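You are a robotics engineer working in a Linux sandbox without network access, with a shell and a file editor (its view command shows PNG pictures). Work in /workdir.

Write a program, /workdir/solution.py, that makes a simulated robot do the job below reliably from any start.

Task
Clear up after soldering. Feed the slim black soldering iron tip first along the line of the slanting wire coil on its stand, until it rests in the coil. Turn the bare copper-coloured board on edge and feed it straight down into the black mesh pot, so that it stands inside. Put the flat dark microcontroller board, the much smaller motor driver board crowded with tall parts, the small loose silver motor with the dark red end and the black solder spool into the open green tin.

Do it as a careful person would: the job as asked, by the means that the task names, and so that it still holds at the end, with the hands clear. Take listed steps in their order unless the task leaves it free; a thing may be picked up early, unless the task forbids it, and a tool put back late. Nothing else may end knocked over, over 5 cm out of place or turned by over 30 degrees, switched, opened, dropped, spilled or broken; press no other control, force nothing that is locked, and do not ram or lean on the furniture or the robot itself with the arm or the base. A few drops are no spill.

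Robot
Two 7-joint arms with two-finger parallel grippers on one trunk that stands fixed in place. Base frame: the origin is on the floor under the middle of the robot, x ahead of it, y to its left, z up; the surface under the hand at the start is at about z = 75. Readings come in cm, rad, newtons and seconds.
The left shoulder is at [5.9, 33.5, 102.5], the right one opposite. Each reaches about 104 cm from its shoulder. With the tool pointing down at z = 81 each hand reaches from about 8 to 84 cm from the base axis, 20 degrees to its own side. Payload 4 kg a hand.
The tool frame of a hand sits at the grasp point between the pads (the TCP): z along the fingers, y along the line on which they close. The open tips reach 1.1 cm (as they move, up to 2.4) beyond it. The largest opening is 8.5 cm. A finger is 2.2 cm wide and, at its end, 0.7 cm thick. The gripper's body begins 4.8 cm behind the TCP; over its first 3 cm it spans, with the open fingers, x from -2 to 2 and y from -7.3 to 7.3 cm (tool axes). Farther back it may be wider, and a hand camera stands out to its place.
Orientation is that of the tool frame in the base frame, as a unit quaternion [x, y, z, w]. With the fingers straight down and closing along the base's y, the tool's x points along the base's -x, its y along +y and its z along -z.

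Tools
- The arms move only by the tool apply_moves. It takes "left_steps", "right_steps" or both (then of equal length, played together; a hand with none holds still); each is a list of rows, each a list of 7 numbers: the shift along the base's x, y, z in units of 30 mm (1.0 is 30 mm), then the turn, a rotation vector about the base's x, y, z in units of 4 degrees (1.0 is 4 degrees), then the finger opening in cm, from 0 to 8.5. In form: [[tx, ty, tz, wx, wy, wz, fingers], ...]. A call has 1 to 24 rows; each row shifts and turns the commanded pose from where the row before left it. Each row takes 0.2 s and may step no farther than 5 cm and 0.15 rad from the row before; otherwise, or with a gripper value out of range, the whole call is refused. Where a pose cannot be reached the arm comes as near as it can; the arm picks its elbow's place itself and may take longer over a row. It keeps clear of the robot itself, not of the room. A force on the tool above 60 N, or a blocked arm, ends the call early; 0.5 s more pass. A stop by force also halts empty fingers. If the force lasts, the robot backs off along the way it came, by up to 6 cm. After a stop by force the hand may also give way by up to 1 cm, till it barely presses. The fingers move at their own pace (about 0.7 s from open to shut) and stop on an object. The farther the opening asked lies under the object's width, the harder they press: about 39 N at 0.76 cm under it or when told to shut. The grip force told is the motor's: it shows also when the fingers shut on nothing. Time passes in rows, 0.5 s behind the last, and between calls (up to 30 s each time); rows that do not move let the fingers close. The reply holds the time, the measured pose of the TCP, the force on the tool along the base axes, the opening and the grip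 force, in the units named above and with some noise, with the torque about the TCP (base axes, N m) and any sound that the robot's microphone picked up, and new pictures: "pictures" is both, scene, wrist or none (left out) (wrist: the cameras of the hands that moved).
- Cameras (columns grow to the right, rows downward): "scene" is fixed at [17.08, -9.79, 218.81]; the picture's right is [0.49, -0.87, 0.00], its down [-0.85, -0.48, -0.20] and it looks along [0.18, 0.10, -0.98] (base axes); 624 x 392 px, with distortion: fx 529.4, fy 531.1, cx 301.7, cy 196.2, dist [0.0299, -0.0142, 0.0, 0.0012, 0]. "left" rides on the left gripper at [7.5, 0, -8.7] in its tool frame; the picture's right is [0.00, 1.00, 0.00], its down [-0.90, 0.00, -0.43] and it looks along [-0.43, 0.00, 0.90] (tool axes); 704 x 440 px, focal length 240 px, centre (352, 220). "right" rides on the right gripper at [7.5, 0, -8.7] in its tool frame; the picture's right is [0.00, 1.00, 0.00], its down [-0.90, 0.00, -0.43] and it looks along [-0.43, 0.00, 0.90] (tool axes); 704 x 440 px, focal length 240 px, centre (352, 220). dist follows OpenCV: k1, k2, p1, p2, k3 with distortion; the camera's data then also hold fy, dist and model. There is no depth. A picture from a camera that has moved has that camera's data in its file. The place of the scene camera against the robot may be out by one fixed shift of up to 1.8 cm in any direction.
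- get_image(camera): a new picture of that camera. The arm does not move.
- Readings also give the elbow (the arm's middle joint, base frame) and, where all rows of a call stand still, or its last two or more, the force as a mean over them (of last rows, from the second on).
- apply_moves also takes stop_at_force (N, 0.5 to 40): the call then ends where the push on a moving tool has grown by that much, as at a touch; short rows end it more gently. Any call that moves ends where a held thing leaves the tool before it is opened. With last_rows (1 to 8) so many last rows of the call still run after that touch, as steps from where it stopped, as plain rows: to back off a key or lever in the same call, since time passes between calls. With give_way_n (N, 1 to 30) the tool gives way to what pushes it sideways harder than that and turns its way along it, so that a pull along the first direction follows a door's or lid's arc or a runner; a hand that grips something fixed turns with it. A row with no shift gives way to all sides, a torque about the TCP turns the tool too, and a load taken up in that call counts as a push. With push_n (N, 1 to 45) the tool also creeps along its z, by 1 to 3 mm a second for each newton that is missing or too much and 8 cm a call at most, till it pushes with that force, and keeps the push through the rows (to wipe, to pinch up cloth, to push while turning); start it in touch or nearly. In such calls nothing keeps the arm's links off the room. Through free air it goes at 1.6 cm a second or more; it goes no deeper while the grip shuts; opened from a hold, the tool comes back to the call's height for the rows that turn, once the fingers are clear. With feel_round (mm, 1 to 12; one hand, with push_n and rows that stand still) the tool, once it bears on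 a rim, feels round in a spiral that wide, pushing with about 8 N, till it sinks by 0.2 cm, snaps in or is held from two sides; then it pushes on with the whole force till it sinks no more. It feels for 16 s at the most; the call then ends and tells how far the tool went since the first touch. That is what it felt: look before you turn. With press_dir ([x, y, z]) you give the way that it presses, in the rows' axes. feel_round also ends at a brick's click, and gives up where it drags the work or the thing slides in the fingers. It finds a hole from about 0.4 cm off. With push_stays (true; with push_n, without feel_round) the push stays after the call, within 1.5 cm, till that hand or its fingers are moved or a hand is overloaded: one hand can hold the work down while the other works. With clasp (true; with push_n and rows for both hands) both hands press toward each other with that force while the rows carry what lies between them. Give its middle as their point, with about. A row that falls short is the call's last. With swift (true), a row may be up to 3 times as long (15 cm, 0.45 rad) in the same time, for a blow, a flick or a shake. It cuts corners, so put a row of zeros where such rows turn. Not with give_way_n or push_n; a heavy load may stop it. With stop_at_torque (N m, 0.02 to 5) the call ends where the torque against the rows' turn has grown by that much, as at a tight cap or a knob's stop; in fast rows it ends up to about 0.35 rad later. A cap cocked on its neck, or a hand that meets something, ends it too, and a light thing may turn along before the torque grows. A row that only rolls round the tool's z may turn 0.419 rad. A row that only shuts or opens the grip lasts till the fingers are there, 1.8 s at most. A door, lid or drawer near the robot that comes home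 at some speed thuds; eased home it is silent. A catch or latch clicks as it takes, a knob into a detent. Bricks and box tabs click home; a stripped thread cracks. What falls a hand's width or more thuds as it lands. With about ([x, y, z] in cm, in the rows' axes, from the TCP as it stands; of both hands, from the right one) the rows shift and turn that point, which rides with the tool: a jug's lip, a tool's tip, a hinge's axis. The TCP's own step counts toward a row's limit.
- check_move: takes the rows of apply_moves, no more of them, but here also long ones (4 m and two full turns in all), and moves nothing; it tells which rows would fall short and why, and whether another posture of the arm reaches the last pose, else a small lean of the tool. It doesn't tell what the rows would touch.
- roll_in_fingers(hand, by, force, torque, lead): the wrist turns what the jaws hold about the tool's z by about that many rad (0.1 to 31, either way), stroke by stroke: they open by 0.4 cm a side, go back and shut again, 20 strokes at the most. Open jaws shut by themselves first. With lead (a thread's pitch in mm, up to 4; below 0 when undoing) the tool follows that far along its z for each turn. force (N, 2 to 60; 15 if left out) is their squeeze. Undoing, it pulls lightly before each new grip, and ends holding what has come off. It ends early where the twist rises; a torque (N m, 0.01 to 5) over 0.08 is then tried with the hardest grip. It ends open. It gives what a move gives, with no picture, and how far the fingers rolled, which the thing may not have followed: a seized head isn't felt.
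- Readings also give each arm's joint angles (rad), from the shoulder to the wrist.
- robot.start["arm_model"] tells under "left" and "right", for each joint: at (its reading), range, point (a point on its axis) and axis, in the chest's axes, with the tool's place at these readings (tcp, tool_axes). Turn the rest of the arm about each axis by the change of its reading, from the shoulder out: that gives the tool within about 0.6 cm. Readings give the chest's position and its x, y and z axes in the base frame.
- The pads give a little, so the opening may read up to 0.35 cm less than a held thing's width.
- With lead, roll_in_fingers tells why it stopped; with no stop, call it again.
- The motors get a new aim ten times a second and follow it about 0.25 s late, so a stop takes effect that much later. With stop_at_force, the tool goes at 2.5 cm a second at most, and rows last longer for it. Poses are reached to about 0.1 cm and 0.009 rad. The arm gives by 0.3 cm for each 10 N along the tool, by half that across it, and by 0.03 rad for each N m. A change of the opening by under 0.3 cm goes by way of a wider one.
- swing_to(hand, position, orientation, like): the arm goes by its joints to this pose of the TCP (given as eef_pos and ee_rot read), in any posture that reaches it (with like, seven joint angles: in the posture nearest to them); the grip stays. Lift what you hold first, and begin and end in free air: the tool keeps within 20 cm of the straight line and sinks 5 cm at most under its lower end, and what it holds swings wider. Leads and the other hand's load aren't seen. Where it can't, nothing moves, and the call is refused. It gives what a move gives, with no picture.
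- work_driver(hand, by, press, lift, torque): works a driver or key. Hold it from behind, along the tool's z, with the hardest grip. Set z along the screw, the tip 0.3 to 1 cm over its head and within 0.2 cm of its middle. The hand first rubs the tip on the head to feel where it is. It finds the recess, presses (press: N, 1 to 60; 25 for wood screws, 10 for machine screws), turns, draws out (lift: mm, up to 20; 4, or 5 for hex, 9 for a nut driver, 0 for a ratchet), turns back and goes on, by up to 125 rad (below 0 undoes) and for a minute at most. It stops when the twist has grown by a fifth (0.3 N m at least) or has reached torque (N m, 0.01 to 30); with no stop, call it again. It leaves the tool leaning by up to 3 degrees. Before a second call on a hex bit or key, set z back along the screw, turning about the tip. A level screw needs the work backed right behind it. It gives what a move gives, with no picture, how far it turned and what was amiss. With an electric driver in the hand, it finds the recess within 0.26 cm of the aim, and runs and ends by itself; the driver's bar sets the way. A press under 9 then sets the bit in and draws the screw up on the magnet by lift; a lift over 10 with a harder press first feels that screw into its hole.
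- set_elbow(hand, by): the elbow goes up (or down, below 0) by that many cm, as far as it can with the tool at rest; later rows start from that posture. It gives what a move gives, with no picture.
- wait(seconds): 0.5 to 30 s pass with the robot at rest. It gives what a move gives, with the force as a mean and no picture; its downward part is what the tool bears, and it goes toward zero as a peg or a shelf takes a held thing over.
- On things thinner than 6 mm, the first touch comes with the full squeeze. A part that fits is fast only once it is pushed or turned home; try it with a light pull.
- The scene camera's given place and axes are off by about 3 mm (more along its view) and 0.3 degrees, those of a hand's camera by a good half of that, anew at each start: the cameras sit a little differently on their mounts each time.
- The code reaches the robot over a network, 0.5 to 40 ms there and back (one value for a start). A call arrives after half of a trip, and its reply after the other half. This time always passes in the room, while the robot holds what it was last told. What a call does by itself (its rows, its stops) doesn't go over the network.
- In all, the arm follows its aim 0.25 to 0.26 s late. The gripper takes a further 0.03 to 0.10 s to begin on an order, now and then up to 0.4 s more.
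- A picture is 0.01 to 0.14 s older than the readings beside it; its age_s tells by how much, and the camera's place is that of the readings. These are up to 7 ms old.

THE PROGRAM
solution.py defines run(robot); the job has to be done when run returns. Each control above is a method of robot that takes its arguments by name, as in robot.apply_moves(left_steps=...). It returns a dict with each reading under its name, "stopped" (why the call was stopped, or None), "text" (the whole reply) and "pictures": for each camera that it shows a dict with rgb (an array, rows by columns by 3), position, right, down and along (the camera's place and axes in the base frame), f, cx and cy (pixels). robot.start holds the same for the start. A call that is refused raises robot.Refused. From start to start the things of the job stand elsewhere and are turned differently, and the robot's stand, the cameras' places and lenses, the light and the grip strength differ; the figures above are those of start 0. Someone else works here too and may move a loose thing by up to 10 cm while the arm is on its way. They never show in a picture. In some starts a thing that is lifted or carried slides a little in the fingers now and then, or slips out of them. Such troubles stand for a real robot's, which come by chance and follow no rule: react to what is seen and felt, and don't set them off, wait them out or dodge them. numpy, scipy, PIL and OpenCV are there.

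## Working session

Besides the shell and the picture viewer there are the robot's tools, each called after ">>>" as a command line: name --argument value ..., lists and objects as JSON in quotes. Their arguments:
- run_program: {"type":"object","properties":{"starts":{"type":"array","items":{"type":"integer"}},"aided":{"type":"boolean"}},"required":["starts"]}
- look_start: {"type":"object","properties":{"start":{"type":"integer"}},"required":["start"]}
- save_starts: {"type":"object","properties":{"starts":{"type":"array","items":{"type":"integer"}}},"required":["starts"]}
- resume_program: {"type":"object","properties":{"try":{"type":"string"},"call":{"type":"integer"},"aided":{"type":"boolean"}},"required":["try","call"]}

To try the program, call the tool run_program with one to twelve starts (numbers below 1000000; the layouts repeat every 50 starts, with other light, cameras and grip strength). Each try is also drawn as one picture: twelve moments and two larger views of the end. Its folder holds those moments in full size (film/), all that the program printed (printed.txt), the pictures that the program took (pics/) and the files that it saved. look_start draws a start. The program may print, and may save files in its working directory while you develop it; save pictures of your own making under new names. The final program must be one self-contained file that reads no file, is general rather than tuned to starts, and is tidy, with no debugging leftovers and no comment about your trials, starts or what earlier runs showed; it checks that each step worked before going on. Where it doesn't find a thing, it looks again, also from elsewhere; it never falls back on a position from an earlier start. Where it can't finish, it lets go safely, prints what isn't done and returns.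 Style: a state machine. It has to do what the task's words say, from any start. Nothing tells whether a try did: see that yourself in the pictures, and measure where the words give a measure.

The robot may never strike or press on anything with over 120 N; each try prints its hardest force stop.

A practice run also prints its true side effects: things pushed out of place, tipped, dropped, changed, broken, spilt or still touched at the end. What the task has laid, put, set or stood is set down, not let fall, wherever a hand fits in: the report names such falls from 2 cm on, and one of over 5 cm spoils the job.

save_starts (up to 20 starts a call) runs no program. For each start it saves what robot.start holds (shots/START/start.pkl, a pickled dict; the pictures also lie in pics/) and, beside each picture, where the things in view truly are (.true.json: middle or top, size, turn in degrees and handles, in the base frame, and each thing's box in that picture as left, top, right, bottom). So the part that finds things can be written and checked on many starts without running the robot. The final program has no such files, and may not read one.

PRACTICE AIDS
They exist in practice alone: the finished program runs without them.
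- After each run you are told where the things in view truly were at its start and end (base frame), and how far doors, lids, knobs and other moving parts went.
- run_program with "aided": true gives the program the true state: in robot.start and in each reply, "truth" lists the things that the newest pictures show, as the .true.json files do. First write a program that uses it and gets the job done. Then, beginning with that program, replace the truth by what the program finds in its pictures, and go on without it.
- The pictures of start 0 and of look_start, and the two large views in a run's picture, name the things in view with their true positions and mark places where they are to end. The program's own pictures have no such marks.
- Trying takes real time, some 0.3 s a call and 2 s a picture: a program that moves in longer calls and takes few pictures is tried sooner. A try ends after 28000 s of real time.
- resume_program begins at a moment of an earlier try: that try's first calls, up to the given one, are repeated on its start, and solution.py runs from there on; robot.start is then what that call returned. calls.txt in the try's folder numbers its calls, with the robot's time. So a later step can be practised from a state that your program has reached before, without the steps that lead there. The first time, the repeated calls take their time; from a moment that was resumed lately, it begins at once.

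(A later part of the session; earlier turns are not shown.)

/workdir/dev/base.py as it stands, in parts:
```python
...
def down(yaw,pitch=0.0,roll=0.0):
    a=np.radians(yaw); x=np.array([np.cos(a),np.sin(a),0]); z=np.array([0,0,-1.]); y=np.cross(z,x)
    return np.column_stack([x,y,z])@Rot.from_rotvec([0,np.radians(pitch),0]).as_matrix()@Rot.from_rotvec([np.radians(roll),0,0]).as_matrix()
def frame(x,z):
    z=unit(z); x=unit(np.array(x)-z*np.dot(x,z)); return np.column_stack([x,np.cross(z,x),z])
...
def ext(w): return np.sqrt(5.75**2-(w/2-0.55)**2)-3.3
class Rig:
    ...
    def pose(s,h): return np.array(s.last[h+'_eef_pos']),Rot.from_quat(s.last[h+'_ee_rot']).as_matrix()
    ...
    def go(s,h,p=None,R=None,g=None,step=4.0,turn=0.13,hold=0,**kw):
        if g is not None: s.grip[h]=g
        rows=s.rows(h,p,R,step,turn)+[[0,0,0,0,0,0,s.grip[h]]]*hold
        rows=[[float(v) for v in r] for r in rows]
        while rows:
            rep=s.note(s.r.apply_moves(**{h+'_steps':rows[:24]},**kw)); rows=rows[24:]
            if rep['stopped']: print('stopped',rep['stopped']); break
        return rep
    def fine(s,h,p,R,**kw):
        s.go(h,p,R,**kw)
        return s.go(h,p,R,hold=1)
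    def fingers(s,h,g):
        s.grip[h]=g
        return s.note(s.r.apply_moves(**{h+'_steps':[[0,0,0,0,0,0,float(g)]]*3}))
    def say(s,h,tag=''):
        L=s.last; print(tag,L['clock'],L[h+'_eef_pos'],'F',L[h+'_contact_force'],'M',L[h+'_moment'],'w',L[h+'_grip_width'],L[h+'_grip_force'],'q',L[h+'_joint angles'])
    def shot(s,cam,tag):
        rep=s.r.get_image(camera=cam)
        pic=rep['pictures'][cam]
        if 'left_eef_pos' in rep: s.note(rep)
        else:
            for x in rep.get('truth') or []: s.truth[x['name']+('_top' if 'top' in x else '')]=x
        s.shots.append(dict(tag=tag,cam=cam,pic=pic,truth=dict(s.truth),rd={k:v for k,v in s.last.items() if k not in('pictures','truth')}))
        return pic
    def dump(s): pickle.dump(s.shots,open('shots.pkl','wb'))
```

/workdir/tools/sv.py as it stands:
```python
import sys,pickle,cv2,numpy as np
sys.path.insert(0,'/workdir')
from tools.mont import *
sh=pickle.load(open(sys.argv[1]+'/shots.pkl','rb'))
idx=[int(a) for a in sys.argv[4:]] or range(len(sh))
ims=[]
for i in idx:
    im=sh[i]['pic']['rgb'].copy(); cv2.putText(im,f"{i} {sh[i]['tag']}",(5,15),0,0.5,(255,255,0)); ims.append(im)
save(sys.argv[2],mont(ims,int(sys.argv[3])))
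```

>>> run_program --starts '[13]' --aided true

```text
start 13: the program ran to its end; ended at 159 s after 136 calls; force stops 0; side effects: none; picture: runs/011_start13/film.png
truly, at the start (base frame, cm): cordless soldering iron middle [43.8, -8.8, 75.6], turned -90.0 degrees; iron stand coil top [62.0, -6.0, 76.2], turned -90.0 degrees; copper perfboard middle [51.8, -20.9, 75.1], turned 153.0 degrees; microcontroller board middle [58.1, 1.8, 75.7], turned -138.0 degrees; battery tin top [55.0, 22.0, 75.4], turned -90.0 degrees; motor driver board middle [43.7, 21.2, 76.4], turned -164.0 degrees; small brushed motor middle [52.4, 54.0, 76.2], turned 47.0 degrees; solder spool middle [45.1, 47.5, 76.7], turned -56.0 degrees; anticlockwise propeller middle [68.9, 58.5, 98.0], turned -90.0 degrees; iron power switch middle [40.8, -8.0, 75.3], slid to 0.0 (shut 0.0, open 0.6); battery tin middle [55.0, 22.0, 77.5], turned -90.0 degrees; iron stand middle [62.0, -8.0, 78.2], turned -90.0 degrees; earphone splitter middle [71.6, 32.4, 75.3], turned 165.0 degrees; clockwise propeller middle [89.1, 33.4, 98.0], turned -90.0 degrees; front right motor middle [89.1, 33.4, 94.8], turned to -0.0 degrees (shut 0.0, open 360.0); pen pot middle [59.6, -36.5, 79.9], turned -13.0 degrees
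truly, at the end (base frame, cm): cordless soldering iron middle [43.8, -8.8, 75.6], turned -90.0 degrees; iron stand coil top [62.0, -6.0, 76.2], turned -90.0 degrees; copper perfboard middle [53.9, -21.3, 75.1], turned 148.0 degrees; pen pot top [59.6, -36.5, 75.4], turned -13.0 degrees; microcontroller board middle [58.1, 1.8, 75.7], turned -138.0 degrees; battery tin top [55.0, 22.0, 75.4], turned -90.0 degrees; motor driver board middle [43.7, 21.2, 76.4], turned -164.0 degrees; small brushed motor middle [52.4, 54.0, 76.2], turned 47.0 degrees; solder spool middle [45.1, 47.5, 76.7], turned -56.0 degrees; iron stand middle [62.0, -8.0, 78.2], turned -90.0 degrees; pen pot middle [59.6, -36.5, 79.9], turned -13.0 degrees; iron power switch middle [40.8, -8.0, 75.3], slid to 0.0 (shut 0.0, open 0.6); data cable middle [72.6, -16.2, 75.3]; usb plug middle [77.3, -11.2, 75.4], turned 17.0 degrees; anticlockwise propeller middle [68.9, 58.5, 98.0], turned -90.0 degrees; battery tin middle [55.0, 22.0, 77.5], turned -90.0 degrees
truly, parts that move: iron power switch slides from 0 (shut) to 6 (open) mm: 0 at the start, 0 to 0 on the way, 0 at the end; front right motor turns from 0 (shut) to 360 (open) degrees: -0 at the start, -0 to -0 on the way, -0 at the end

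    turned 4.98 18.1 40 [-1.11  0.01  2.02]
stopped stopped in row 8 (right hand): the force on the tool changed by as much as was asked; the commanded pose now lies on the row's line, as far along as the tool got
D pitch 25 shut 4.5 64.5 [54.33, -21.13, 77.39] F [-0.3, 0.8, 2.7] M [0.04, 0.03, 0.03] w 4.97 18.5 q [-0.227, 0.768, -0.353, 1.965, -0.553, 0.232, 1.532]
    up 4.97 18.5 0 [-1.15  0.05  2.  ]
    turned 4.97 18.5 39 [-1.13 -0.01  2.07]
stopped stopped in row 9 (right hand): the force on the tool changed by as much as was asked; the commanded pose now lies on the row's line, as far along as the tool got
E pitch 25 shut 4.0 81.7 [54.17, -21.13, 77.39] F [-0.7, -0.6, 3.1] M [-0.03, 0.02, -0.03] w 4.96 34.7 q [-0.232, 0.77, -0.363, 1.965, -0.511, 0.234, 1.499]
    up 4.96 34.8 0 [-1.03  0.08  2.05]
    turned 4.96 33.9 39 [-0.96 -0.03  2.04]
stopped stopped in row 7 (right hand): the force on the tool changed by as much as was asked; the commanded pose now lies on the row's line, as far along as the tool got
F pitch 40 shut 4.5 98.2 [53.82, -21.52, 77.32] F [0.4, -0.1, 2.8] M [-0.01, 0.01, -0.01] w 5.01 19.8 q [-0.691, 1.025, -0.813, 2.079, -0.426, -0.016, 1.712]
    up 5.01 19.4 0 [-1.   -0.04  2.06]
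    turned 4.96 19.0 40 [-1.07  0.02  2.09]
stopped stopped in row 7 (right hand): the force on the tool changed by as much as was asked; the commanded pose now lies on the row's line, as far along as the tool got
G pitch 40 shut 4.0 115.1 [53.96, -21.46, 77.34] F [0.2, 0.4, 2.4] M [-0.02, 0.04, -0.03] w 5.01 34.4 q [-0.689, 1.026, -0.812, 2.075, -0.36, -0.016, 1.644]
    up 5.01 34.6 0 [-1.16 -0.03  1.96]
    turned 4.97 34.5 40 [-1.14  0.01  1.98]
stopped stopped in row 8 (right hand): the force on the tool changed by as much as was asked; the commanded pose now lies on the row's line, as far along as the tool got
H pitch -20 shut 4.5 132.5 [53.92, -21.53, 77.36] F [-0.8, -0.2, 2.5] M [0.02, 0.04, 0.02] w 4.96 17.3 q [0.517, 0.944, 0.284, 1.374, -0.009, 1.114, 0.705]
    up 4.96 16.4 0 [ 1.11 -0.06  2.01]
    turned 4.96 16.6 40 [ 1.07 -0.04  2.04]
stopped stopped in row 6 (right hand): the force on the tool changed by as much as was asked; the commanded pose now lies on the row's line, as far along as the tool got
I pitch -20 shut 4.5 149.2 [53.86, -21.45, 77.36] F [-1.3, 0.3, 3.0] M [-0.02, 0.01, -0.02] w 4.98 17.8 q [0.517, 0.944, 0.283, 1.374, -0.007, 1.115, 0.702]
    up 4.98 18.0 0 [1.05 0.04 2.09]
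    turned 4.98 17.7 40 [ 1.04 -0.01  2.09]
```

```bash
cd /workdir; sed 's/ q \[.*//' runs/011_start13/printed.txt | grep -v '^stopped.*changed' | head -10
```

```text
A pitch 15 shut 4.2 11.6 [52.0, -20.44, 77.34] F [-1.5, 1.1, 3.1] M [-0.03, -0.01, -0.01] w 4.97 33.8
    up 4.97 34.0 0 [-1.12 -0.04  2.06]
    turned 4.97 33.9 40 [-1.12 -0.02  2.05]
B pitch 15 shut 0 28.9 [51.75, -20.58, 77.34] F [0.2, -0.6, 3.4] M [-0.04, 0.06, -0.01] w 4.92 35.8
    up 4.92 35.3 0 [-1.01  0.01  2.07]
    turned 4.92 34.3 40 [-0.99 -0.03  2.06]
stopped stopped in row 6 (right hand): the held thing left the tool; the commanded pose is now the measured one
C pitch 8 shut 4.5 46.4 [54.63, -20.54, 77.25] F [0.9, -0.4, 2.4] M [0.05, 0.09, 0.03] w 4.98 18.9
    up 4.98 18.8 0 [-1.12 -0.05  2.07]
    turned 4.98 18.1 40 [-1.11  0.01  2.02]
```

```bash
cd /workdir; cat > dev/ex5.py <<'E'
def run(robot):
    g=Rig(robot); T=g.truth; h='left'
    g.go('right',[45,-35,105],down(90))
    t=T['copper perfboard']; c=np.array(t['centre']); az=(t['yaw']+90+0)%180
    R=down(az,-20); corner=np.array([1.1,0,ext(5.6)]); at=lambda z:np.array([c[0],c[1],z])-R@corner
    g.go(h,at(92),R,g=5.6); g.go(h,at(77.5),R); g.fine(h,at(75.4),R)
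    g.go(h,at(74.6),R,step=0.1,stop_at_force=2); g.fingers(h,4.3); g.say(h,'shut')
    g.go(h,at(78),R,step=0.7,hold=1)
    RA=down(90,-60); H=np.array([50,-10,86.]); mid=np.array([1.07,0,2.05])
    g.go('left',at(86),R,step=2)
    g.fine('left',H-RA@mid,RA,step=2,turn=0.1); g.say('left','H'); g.shot('left','H'); print(T['copper perfboard'])
    p,RA=g.pose('left'); C=p+RA@mid
    zB=RA@[np.cos(np.radians(20)),0,-np.sin(np.radians(20))]; RB=frame([1,0,0],zB); pB=C-zB*(3.3-1.0+2.42)
    g.go('right',pB-zB*8,RB,g=2.0); g.say('right'); g.fine('right',pB-zB*3,RB); g.shot('right','near')
    g.go('right',pB,RB,step=0.5,stop_at_force=3); g.fine('right',pB,RB); g.say('right'); g.shot('right','on'); g.shot('left','on')
    g.fingers('right',0); g.say('right','shut'); g.say('left'); g.fingers('left',6.5); g.say('right')
    g.go('left',p-RA[:,2]*6,RA,step=1.5); g.shot('left','away'); print(T['copper perfboard'])
    g.go('left',[45,15,100],down(90))
    pot=np.array(T['pen pot']['centre'])
    R=down(0); g.go('right',[pB[0],pB[1],96],R,step=2,turn=0.1); g.fine('right',[pot[0],pot[1],94.5],R,step=2); g.shot('right','over'); print(T['copper perfboard'])
    g.go('right',[pot[0],pot[1],85],R,step=1,hold=1); g.say('right'); g.shot('right','in')
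    g.go('right',[pot[0],pot[1],82],R,step=0.15,stop_at_force=2); g.say('right'); print(T['copper perfboard'])
    g.fingers('right',0.8); g.say('right'); g.shot('right','open'); print(T['copper perfboard'])
    g.go('right',[pot[0],pot[1],92],R,step=0.7,hold=3); g.shot('right','out'); print(T['copper perfboard'],T['pen pot'])
    g.dump()
E
cat dev/base.py dev/ex5.py > solution.py
```

```text
(no output)
```

>>> run_program --starts '[15]' --aided true

```text
start 15: the program ran to its end; ended at 54 s after 37 calls; force stops 0; side effects: none; picture: runs/012_start15/film.png
truly, at the start (base frame, cm): cordless soldering iron middle [48.8, -3.8, 75.6], turned -90.0 degrees; iron stand coil top [67.0, -1.0, 76.2], turned -90.0 degrees; copper perfboard middle [51.5, -11.2, 75.1], turned -2.0 degrees; pen pot top [56.9, -30.2, 75.4], turned 19.0 degrees; microcontroller board middle [48.8, 1.9, 75.7], turned -89.0 degrees; battery tin top [52.4, 33.1, 75.4], turned 4.0 degrees; motor driver board middle [68.9, 14.8, 76.4], turned -137.0 degrees; small brushed motor middle [56.8, 56.0, 76.2], turned 130.0 degrees; solder spool middle [47.6, 52.9, 76.7], turned 118.0 degrees; battery tin middle [52.4, 33.1, 77.5], turned 4.0 degrees; anticlockwise propeller middle [73.9, 63.5, 98.0], turned -90.0 degrees; front left motor middle [73.9, 63.5, 94.8], turned to 0.0 degrees (shut 0.0, open 360.0); iron stand middle [67.0, -3.0, 78.2], turned -90.0 degrees; pen pot middle [56.9, -30.2, 79.9], turned 19.0 degrees
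truly, at the end (base frame, cm): cordless soldering iron middle [48.8, -3.8, 75.6], turned -90.0 degrees; iron stand coil top [67.0, -1.0, 76.2], turned -90.0 degrees; copper perfboard middle [51.3, -22.6, 75.1], turned 14.0 degrees; pen pot top [56.8, -30.1, 75.4], turned 19.0 degrees; microcontroller board middle [48.8, 1.9, 75.7], turned -89.0 degrees; battery tin top [52.4, 33.1, 75.4], turned 4.0 degrees; motor driver board middle [68.9, 14.8, 76.4], turned -137.0 degrees; small brushed motor middle [56.8, 56.0, 76.2], turned 130.0 degrees; solder spool middle [47.6, 52.9, 76.7], turned 118.0 degrees; pen pot middle [56.8, -30.1, 79.9], turned 19.0 degrees; bench brush middle [80.0, -41.0, 76.4], turned -80.0 degrees; battery tin middle [52.4, 33.1, 77.5], turned 4.0 degrees; data cable middle [77.6, -11.2, 75.3]; iron stand middle [67.0, -3.0, 78.2], turned -90.0 degrees; usb plug middle [82.3, -6.2, 75.4], turned 17.0 degrees; battery pack middle [94.5, -33.0, 76.4], turned 13.0 degrees
truly, parts that move: front left motor turns from 0 (shut) to 360 (open) degrees: 0 at the start, 0 to 0 on the way, 0 at the end
 as was asked; the commanded pose now lies on the row's line, as far along as the tool got
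shut 13.3 [51.42, -11.74, 77.38] F [-0.8, 0.6, 4.8] M [0.07, 0.05, -0.03] w 4.97 22.5 q [0.848, 0.955, 0.389, 1.382, -0.864, 0.827, -1.583]
H 19.6 [50.03, -8.72, 87.89] F [0.2, 0.1, -0.1] M [-0.01, 0.0, 0.0] w 4.97 22.9 q [0.323, 0.836, 0.002, 1.798, -1.571, 0.97, -0.593]
{'name': 'copper perfboard', 'centre': [50.0, -9.9, 85.9], 'size': [5.0, 6.6, 0.2], 'yaw': 0.0, 'tilt': 41, 'foot_top_z': [83.7, 88.1]}
 24.1 [49.97, -19.75, 94.1] F [-0.2, -0.6, -0.4] M [0.01, 0.04, -0.02] w 2.0 0.1 q [-0.089, 0.602, 0.211, 1.801, -0.997, 1.295, 0.852]
 29.4 [50.04, -13.5, 89.07] F [0.3, -0.4, 0.0] M [0.01, 0.0, 0.02] w 2.0 0.0 q [-0.005, 0.684, 0.138, 1.873, -1.129, 1.124, 0.929]
shut 30.9 [50.04, -13.51, 89.05] F [1.1, 0.1, 1.1] M [-0.03, 0.03, -0.04] w 0.18 17.2 q [-0.003, 0.684, 0.138, 1.873, -1.127, 1.124, 0.927]
 30.9 [50.02, -8.72, 87.9] F [-0.2, 0.1, -0.2] M [0.01, -0.04, 0.06] w 4.97 22.8 q [0.325, 0.834, 0.002, 1.799, -1.571, 0.969, -0.593]
 32.2 [50.03, -13.5, 89.04] F [-0.6, 0.6, 0.3] M [0.0, 0.03, -0.01] w 0.18 17.3 q [-0.005, 0.686, 0.138, 1.873, -1.129, 1.124, 0.929]
{'name': 'copper perfboard', 'centre': [50.0, -9.8, 85.9], 'size': [5.0, 6.6, 0.2], 'yaw': 0.0, 'tilt': 40, 'foot_top_z': [83.7, 88.2]}
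stopped stopped in row 10 (right hand): the held thing left the tool; the commanded pose is now the measured one
{'name': 'copper perfboard', 'centre': [51.3, -22.6, 75.1], 'size': [5.0, 6.6, 0.2], 'yaw': 14.0, 'tilt': 0, 'foot_top_z': [75.0, 75.2]}
 44.5 [57.01, -30.25, 84.98] F [-0.1, -0.7, 0.4] M [0.01, -0.04, 0.03] w 0.0 18.9 q [0.314, 0.698, 0.435, 1.576, -0.346, 0.941, 0.234]
 49.2 [56.68, -30.05, 82.12] F [0.5, 0.9, 0.3] M [0.01, -0.02, -0.03] w 0.0 19.1 q [0.33, 0.744, 0.447, 1.609, -0.386, 0.88, 0.269]
{'name': 'copper perfboard', 'centre': [51.3, -22.6, 75.1], 'size': [5.0, 6.6, 0.2], 'yaw': 14.0, 'tilt': 0, 'foot_top_z': [75.0, 75.2]}
 50.5 [56.75, -30.02, 82.25] F [-0.4, 0.5, 3.4] M [0.04, 0.02, -0.01] w 0.18 0.1 q [0.33, 0.742, 0.447, 1.607, -0.386, 0.881, 0.269]
{'name': 'copper perfboard', 'centre': [51.3, -22.6, 75.1], 'size': [5.0, 6.6, 0.2], 'yaw': 14.0, 'tilt': 0, 'foot_top_z': [75.0, 75.2]}
{'name': 'copper perfboard', 'centre': [51.3, -22.6, 75.1], 'size': [5.0, 6.6, 0.2], 'yaw': 14.0, 'tilt': 0, 'foot_top_z': [75.0, 75.2]} {'name': 'pen pot', 'centre': [56.8, -30.1, 79.9], 'size': [8.0, 8.0, 9.8], 'yaw': 19.0, 'tilt': 0, 'foot_top_z': [75.0, 84.8]}
```

```bash
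cd /workdir; sed 's/ q \[.*//' runs/012_start15/printed.txt | head -12; python3 tools/sv.py runs/012_start15 v/a.png 3
```

```text
stopped stopped in row 4 (left hand): the force on the tool changed by as much as was asked; the commanded pose now lies on the row's line, as far along as the tool got
shut 13.3 [51.42, -11.74, 77.38] F [-0.8, 0.6, 4.8] M [0.07, 0.05, -0.03] w 4.97 22.5
H 19.6 [50.03, -8.72, 87.89] F [0.2, 0.1, -0.1] M [-0.01, 0.0, 0.0] w 4.97 22.9
{'name': 'copper perfboard', 'centre': [50.0, -9.9, 85.9], 'size': [5.0, 6.6, 0.2], 'yaw': 0.0, 'tilt': 41, 'foot_top_z': [83.7, 88.1]}
 24.1 [49.97, -19.75, 94.1] F [-0.2, -0.6, -0.4] M [0.01, 0.04, -0.02] w 2.0 0.1
 29.4 [50.04, -13.5, 89.07] F [0.3, -0.4, 0.0] M [0.01, 0.0, 0.02] w 2.0 0.0
shut 30.9 [50.04, -13.51, 89.05] F [1.1, 0.1, 1.1] M [-0.03, 0.03, -0.04] w 0.18 17.2
 30.9 [50.02, -8.72, 87.9] F [-0.2, 0.1, -0.2] M [0.01, -0.04, 0.06] w 4.97 22.8
 32.2 [50.03, -13.5, 89.04] F [-0.6, 0.6, 0.3] M [0.0, 0.03, -0.01] w 0.18 17.3
{'name': 'copper perfboard', 'centre': [50.0, -9.8, 85.9], 'size': [5.0, 6.6, 0.2], 'yaw': 0.0, 'tilt': 40, 'foot_top_z': [83.7, 88.2]}
stopped stopped in row 10 (right hand): the held thing left the tool; the commanded pose is now the measured one
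{'name': 'copper perfboard', 'centre': [51.3, -22.6, 75.1], 'size': [5.0, 6.6, 0.2], 'yaw': 14.0, 'tilt': 0, 'foot_top_z': [75.0, 75.2]}
```

View /workdir/v/a.png

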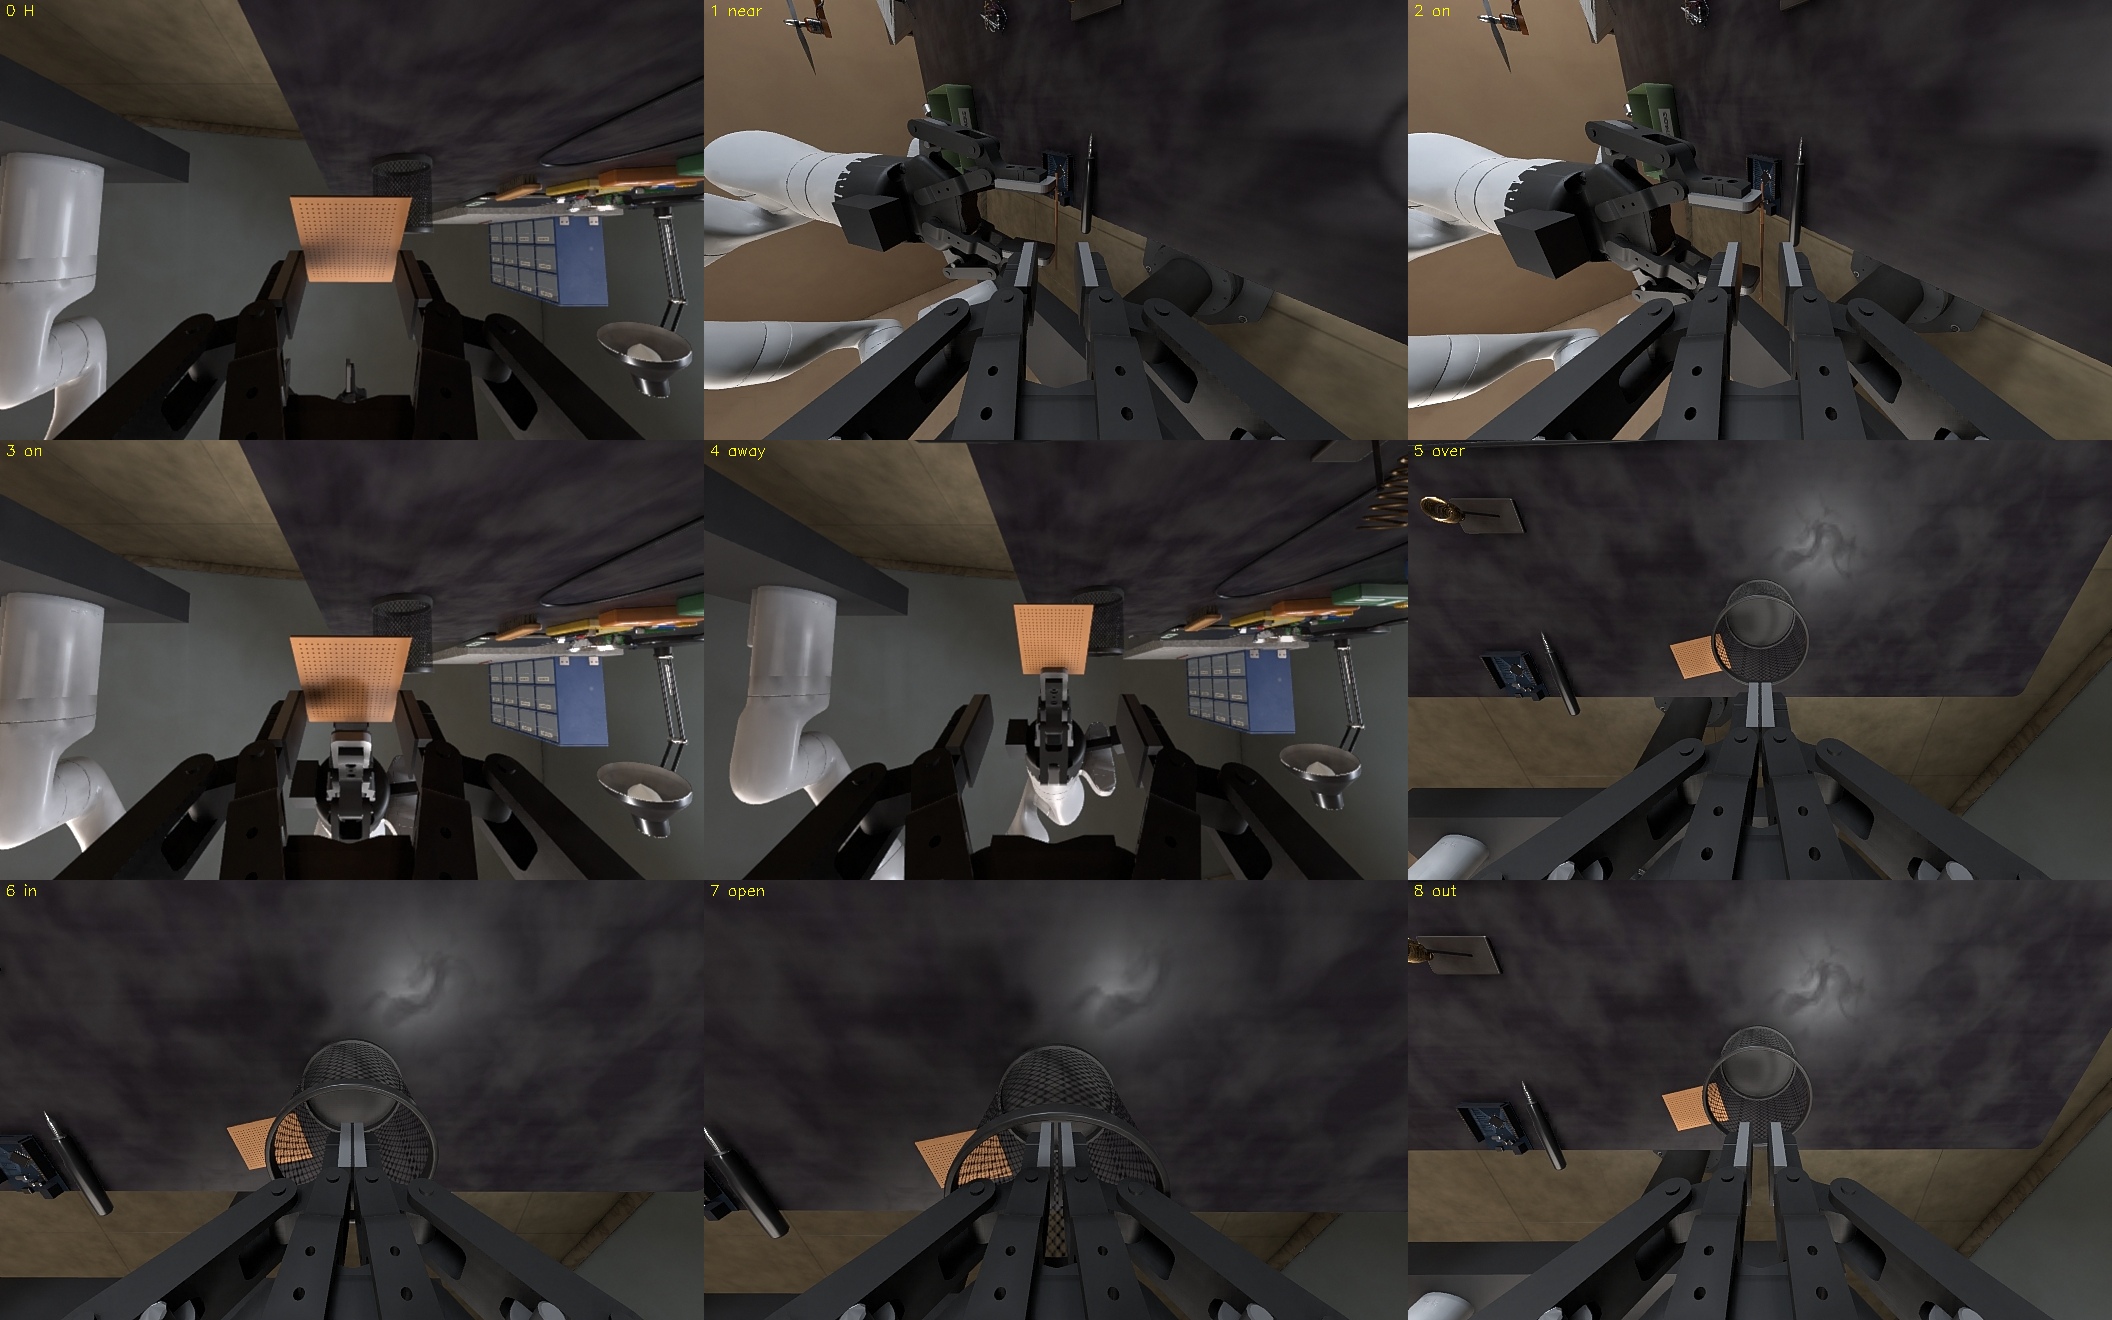

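```bash
cd /workdir && ls && ls dev tools runs && cat dev/base.py && cat dev/ex5.py
```

```text
dev
pics
runs
shots
solution.py
start0
tools
v
dev:
base.py
ex1.py
ex2.py
ex3.py
ex4.py
ex5.py
ex6.py

runs:
003_start0
004_start0
005_start0
006_start0
007_start0
008_start15
009_start15
010_start15
011_start13
012_start15

tools:
ba.py
geo.py
lay.py
mont.py
sv.py
t1.py
t2.py
import numpy as np, pickle
from scipy.spatial.transform import Rotation as Rot
CAM=np.array([7.5,0,-8.7])
def unit(v): v=np.array(v,float); return v/np.linalg.norm(v)
def down(yaw,pitch=0.0,roll=0.0):
    a=np.radians(yaw); x=np.array([np.cos(a),np.sin(a),0]); z=np.array([0,0,-1.]); y=np.cross(z,x)
    return np.column_stack([x,y,z])@Rot.from_rotvec([0,np.radians(pitch),0]).as_matrix()@Rot.from_rotvec([np.radians(roll),0,0]).as_matrix()
def frame(x,z):
    z=unit(z); x=unit(np.array(x)-z*np.dot(x,z)); return np.column_stack([x,np.cross(z,x),z])
def split(R):
    ax=np.cross([0,0,-1.],R[:,2]); n=np.linalg.norm(ax)
    sw=ax/n*np.arctan2(n,-R[2,2]) if n>1e-9 else np.zeros(3)
    x=Rot.from_rotvec(-sw).apply(R[:,0]); az=np.degrees(np.arctan2(x[1],x[0]))
    return sw,(az+140)%360-140
def join(sw,az): return Rot.from_rotvec(sw).as_matrix()@down(az)
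def ext(w): return np.sqrt(5.75**2-(w/2-0.55)**2)-3.3
class Rig:
    def __init__(s,robot):
        s.r=robot; s.last=robot.start; s.grip={h:(8.5 if robot.start[h+'_grip_force']<1 else 0) for h in('left','right')}; s.truth={}; s.note(robot.start); s.shots=[]
    def note(s,rep):
        s.last=rep
        for x in rep.get('truth') or []: s.truth[x['name']+('_top' if 'top' in x else '')]=x
        return rep
    def pose(s,h): return np.array(s.last[h+'_eef_pos']),Rot.from_quat(s.last[h+'_ee_rot']).as_matrix()
    def rows(s,h,p,R,step,turn):
        p0,R0=s.pose(h); p=p0 if p is None else np.array(p,float); R=R0 if R is None else R
        s0,a0=split(R0); s1,a1=split(R)
        def unwrap(a,p,R):
            w=p-31*R[:,2]; b=np.degrees(np.arctan2(w[1]-(33.5 if h=='left' else -33.5),w[0]-6)); return b+(a-b+180)%360-180
        a0=unwrap(a0,p0,R0); a1=unwrap(a1,p,R)
        ang=np.linalg.norm(s1-s0)+abs(np.radians(a1-a0))
        n=int(max(1,np.ceil(np.linalg.norm(p-p0)/step),np.ceil(ang/turn)))
        out=[];Rp=R0
        for k in range(1,n+1):
            Rk=join(s0+(s1-s0)*k/n,a0+(a1-a0)*k/n)
            out.append([*((p-p0)/n/3),*(np.degrees(Rot.from_matrix(Rk@Rp.T).as_rotvec())/4),s.grip[h]]); Rp=Rk
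        return out
    def go(s,h,p=None,R=None,g=None,step=4.0,turn=0.13,hold=0,**kw):
        if g is not None: s.grip[h]=g
        rows=s.rows(h,p,R,step,turn)+[[0,0,0,0,0,0,s.grip[h]]]*hold
        rows=[[float(v) for v in r] for r in rows]
        while rows:
            rep=s.note(s.r.apply_moves(**{h+'_steps':rows[:24]},**kw)); rows=rows[24:]
            if rep['stopped']: print('stopped',rep['stopped']); break
        return rep
    def fine(s,h,p,R,**kw):
        s.go(h,p,R,**kw)
        return s.go(h,p,R,hold=1)
    def fingers(s,h,g):
        s.grip[h]=g
        return s.note(s.r.apply_moves(**{h+'_steps':[[0,0,0,0,0,0,float(g)]]*3}))
    def say(s,h,tag=''):
        L=s.last; print(tag,L['clock'],L[h+'_eef_pos'],'F',L[h+'_contact_force'],'M',L[h+'_moment'],'w',L[h+'_grip_width'],L[h+'_grip_force'],'q',L[h+'_joint angles'])
    def shot(s,cam,tag):
        rep=s.r.get_image(camera=cam)
        pic=rep['pictures'][cam]
        if 'left_eef_pos' in rep: s.note(rep)
        else:
            for x in rep.get('truth') or []: s.truth[x['name']+('_top' if 'top' in x else '')]=x
        s.shots.append(dict(tag=tag,cam=cam,pic=pic,truth=dict(s.truth),rd={k:v for k,v in s.last.items() if k not in('pictures','truth')}))
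        return pic
    def dump(s): pickle.dump(s.shots,open('shots.pkl','wb'))
def run(robot):
    g=Rig(robot); T=g.truth; h='left'
    g.go('right',[45,-35,105],down(90))
    t=T['copper perfboard']; c=np.array(t['centre']); az=(t['yaw']+90+0)%180
    R=down(az,-20); corner=np.array([1.1,0,ext(5.6)]); at=lambda z:np.array([c[0],c[1],z])-R@corner
    g.go(h,at(92),R,g=5.6); g.go(h,at(77.5),R); g.fine(h,at(75.4),R)
    g.go(h,at(74.6),R,step=0.1,stop_at_force=2); g.fingers(h,4.3); g.say(h,'shut')
    g.go(h,at(78),R,step=0.7,hold=1)
    RA=down(90,-60); H=np.array([50,-10,86.]); mid=np.array([1.07,0,2.05])
    g.go('left',at(86),R,step=2)
    g.fine('left',H-RA@mid,RA,step=2,turn=0.1); g.say('left','H'); g.shot('left','H'); print(T['copper perfboard'])
    p,RA=g.pose('left'); C=p+RA@mid
    zB=RA@[np.cos(np.radians(20)),0,-np.sin(np.radians(20))]; RB=frame([1,0,0],zB); pB=C-zB*(3.3-1.0+2.42)
    g.go('right',pB-zB*8,RB,g=2.0); g.say('right'); g.fine('right',pB-zB*3,RB); g.shot('right','near')
    g.go('right',pB,RB,step=0.5,stop_at_force=3); g.fine('right',pB,RB); g.say('right'); g.shot('right','on'); g.shot('left','on')
    g.fingers('right',0); g.say('right','shut'); g.say('left'); g.fingers('left',6.5); g.say('right')
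    g.go('left',p-RA[:,2]*6,RA,step=1.5); g.shot('left','away'); print(T['copper perfboard'])
    g.go('left',[45,15,100],down(90))
    pot=np.array(T['pen pot']['centre'])
    R=down(0); g.go('right',[pB[0],pB[1],96],R,step=2,turn=0.1); g.fine('right',[pot[0],pot[1],94.5],R,step=2); g.shot('right','over'); print(T['copper perfboard'])
    g.go('right',[pot[0],pot[1],85],R,step=1,hold=1); g.say('right'); g.shot('right','in')
    g.go('right',[pot[0],pot[1],82],R,step=0.15,stop_at_force=2); g.say('right'); print(T['copper perfboard'])
    g.fingers('right',0.8); g.say('right'); g.shot('right','open'); print(T['copper perfboard'])
    g.go('right',[pot[0],pot[1],92],R,step=0.7,hold=3); g.shot('right','out'); print(T['copper perfboard'],T['pen pot'])
    g.dump()
```

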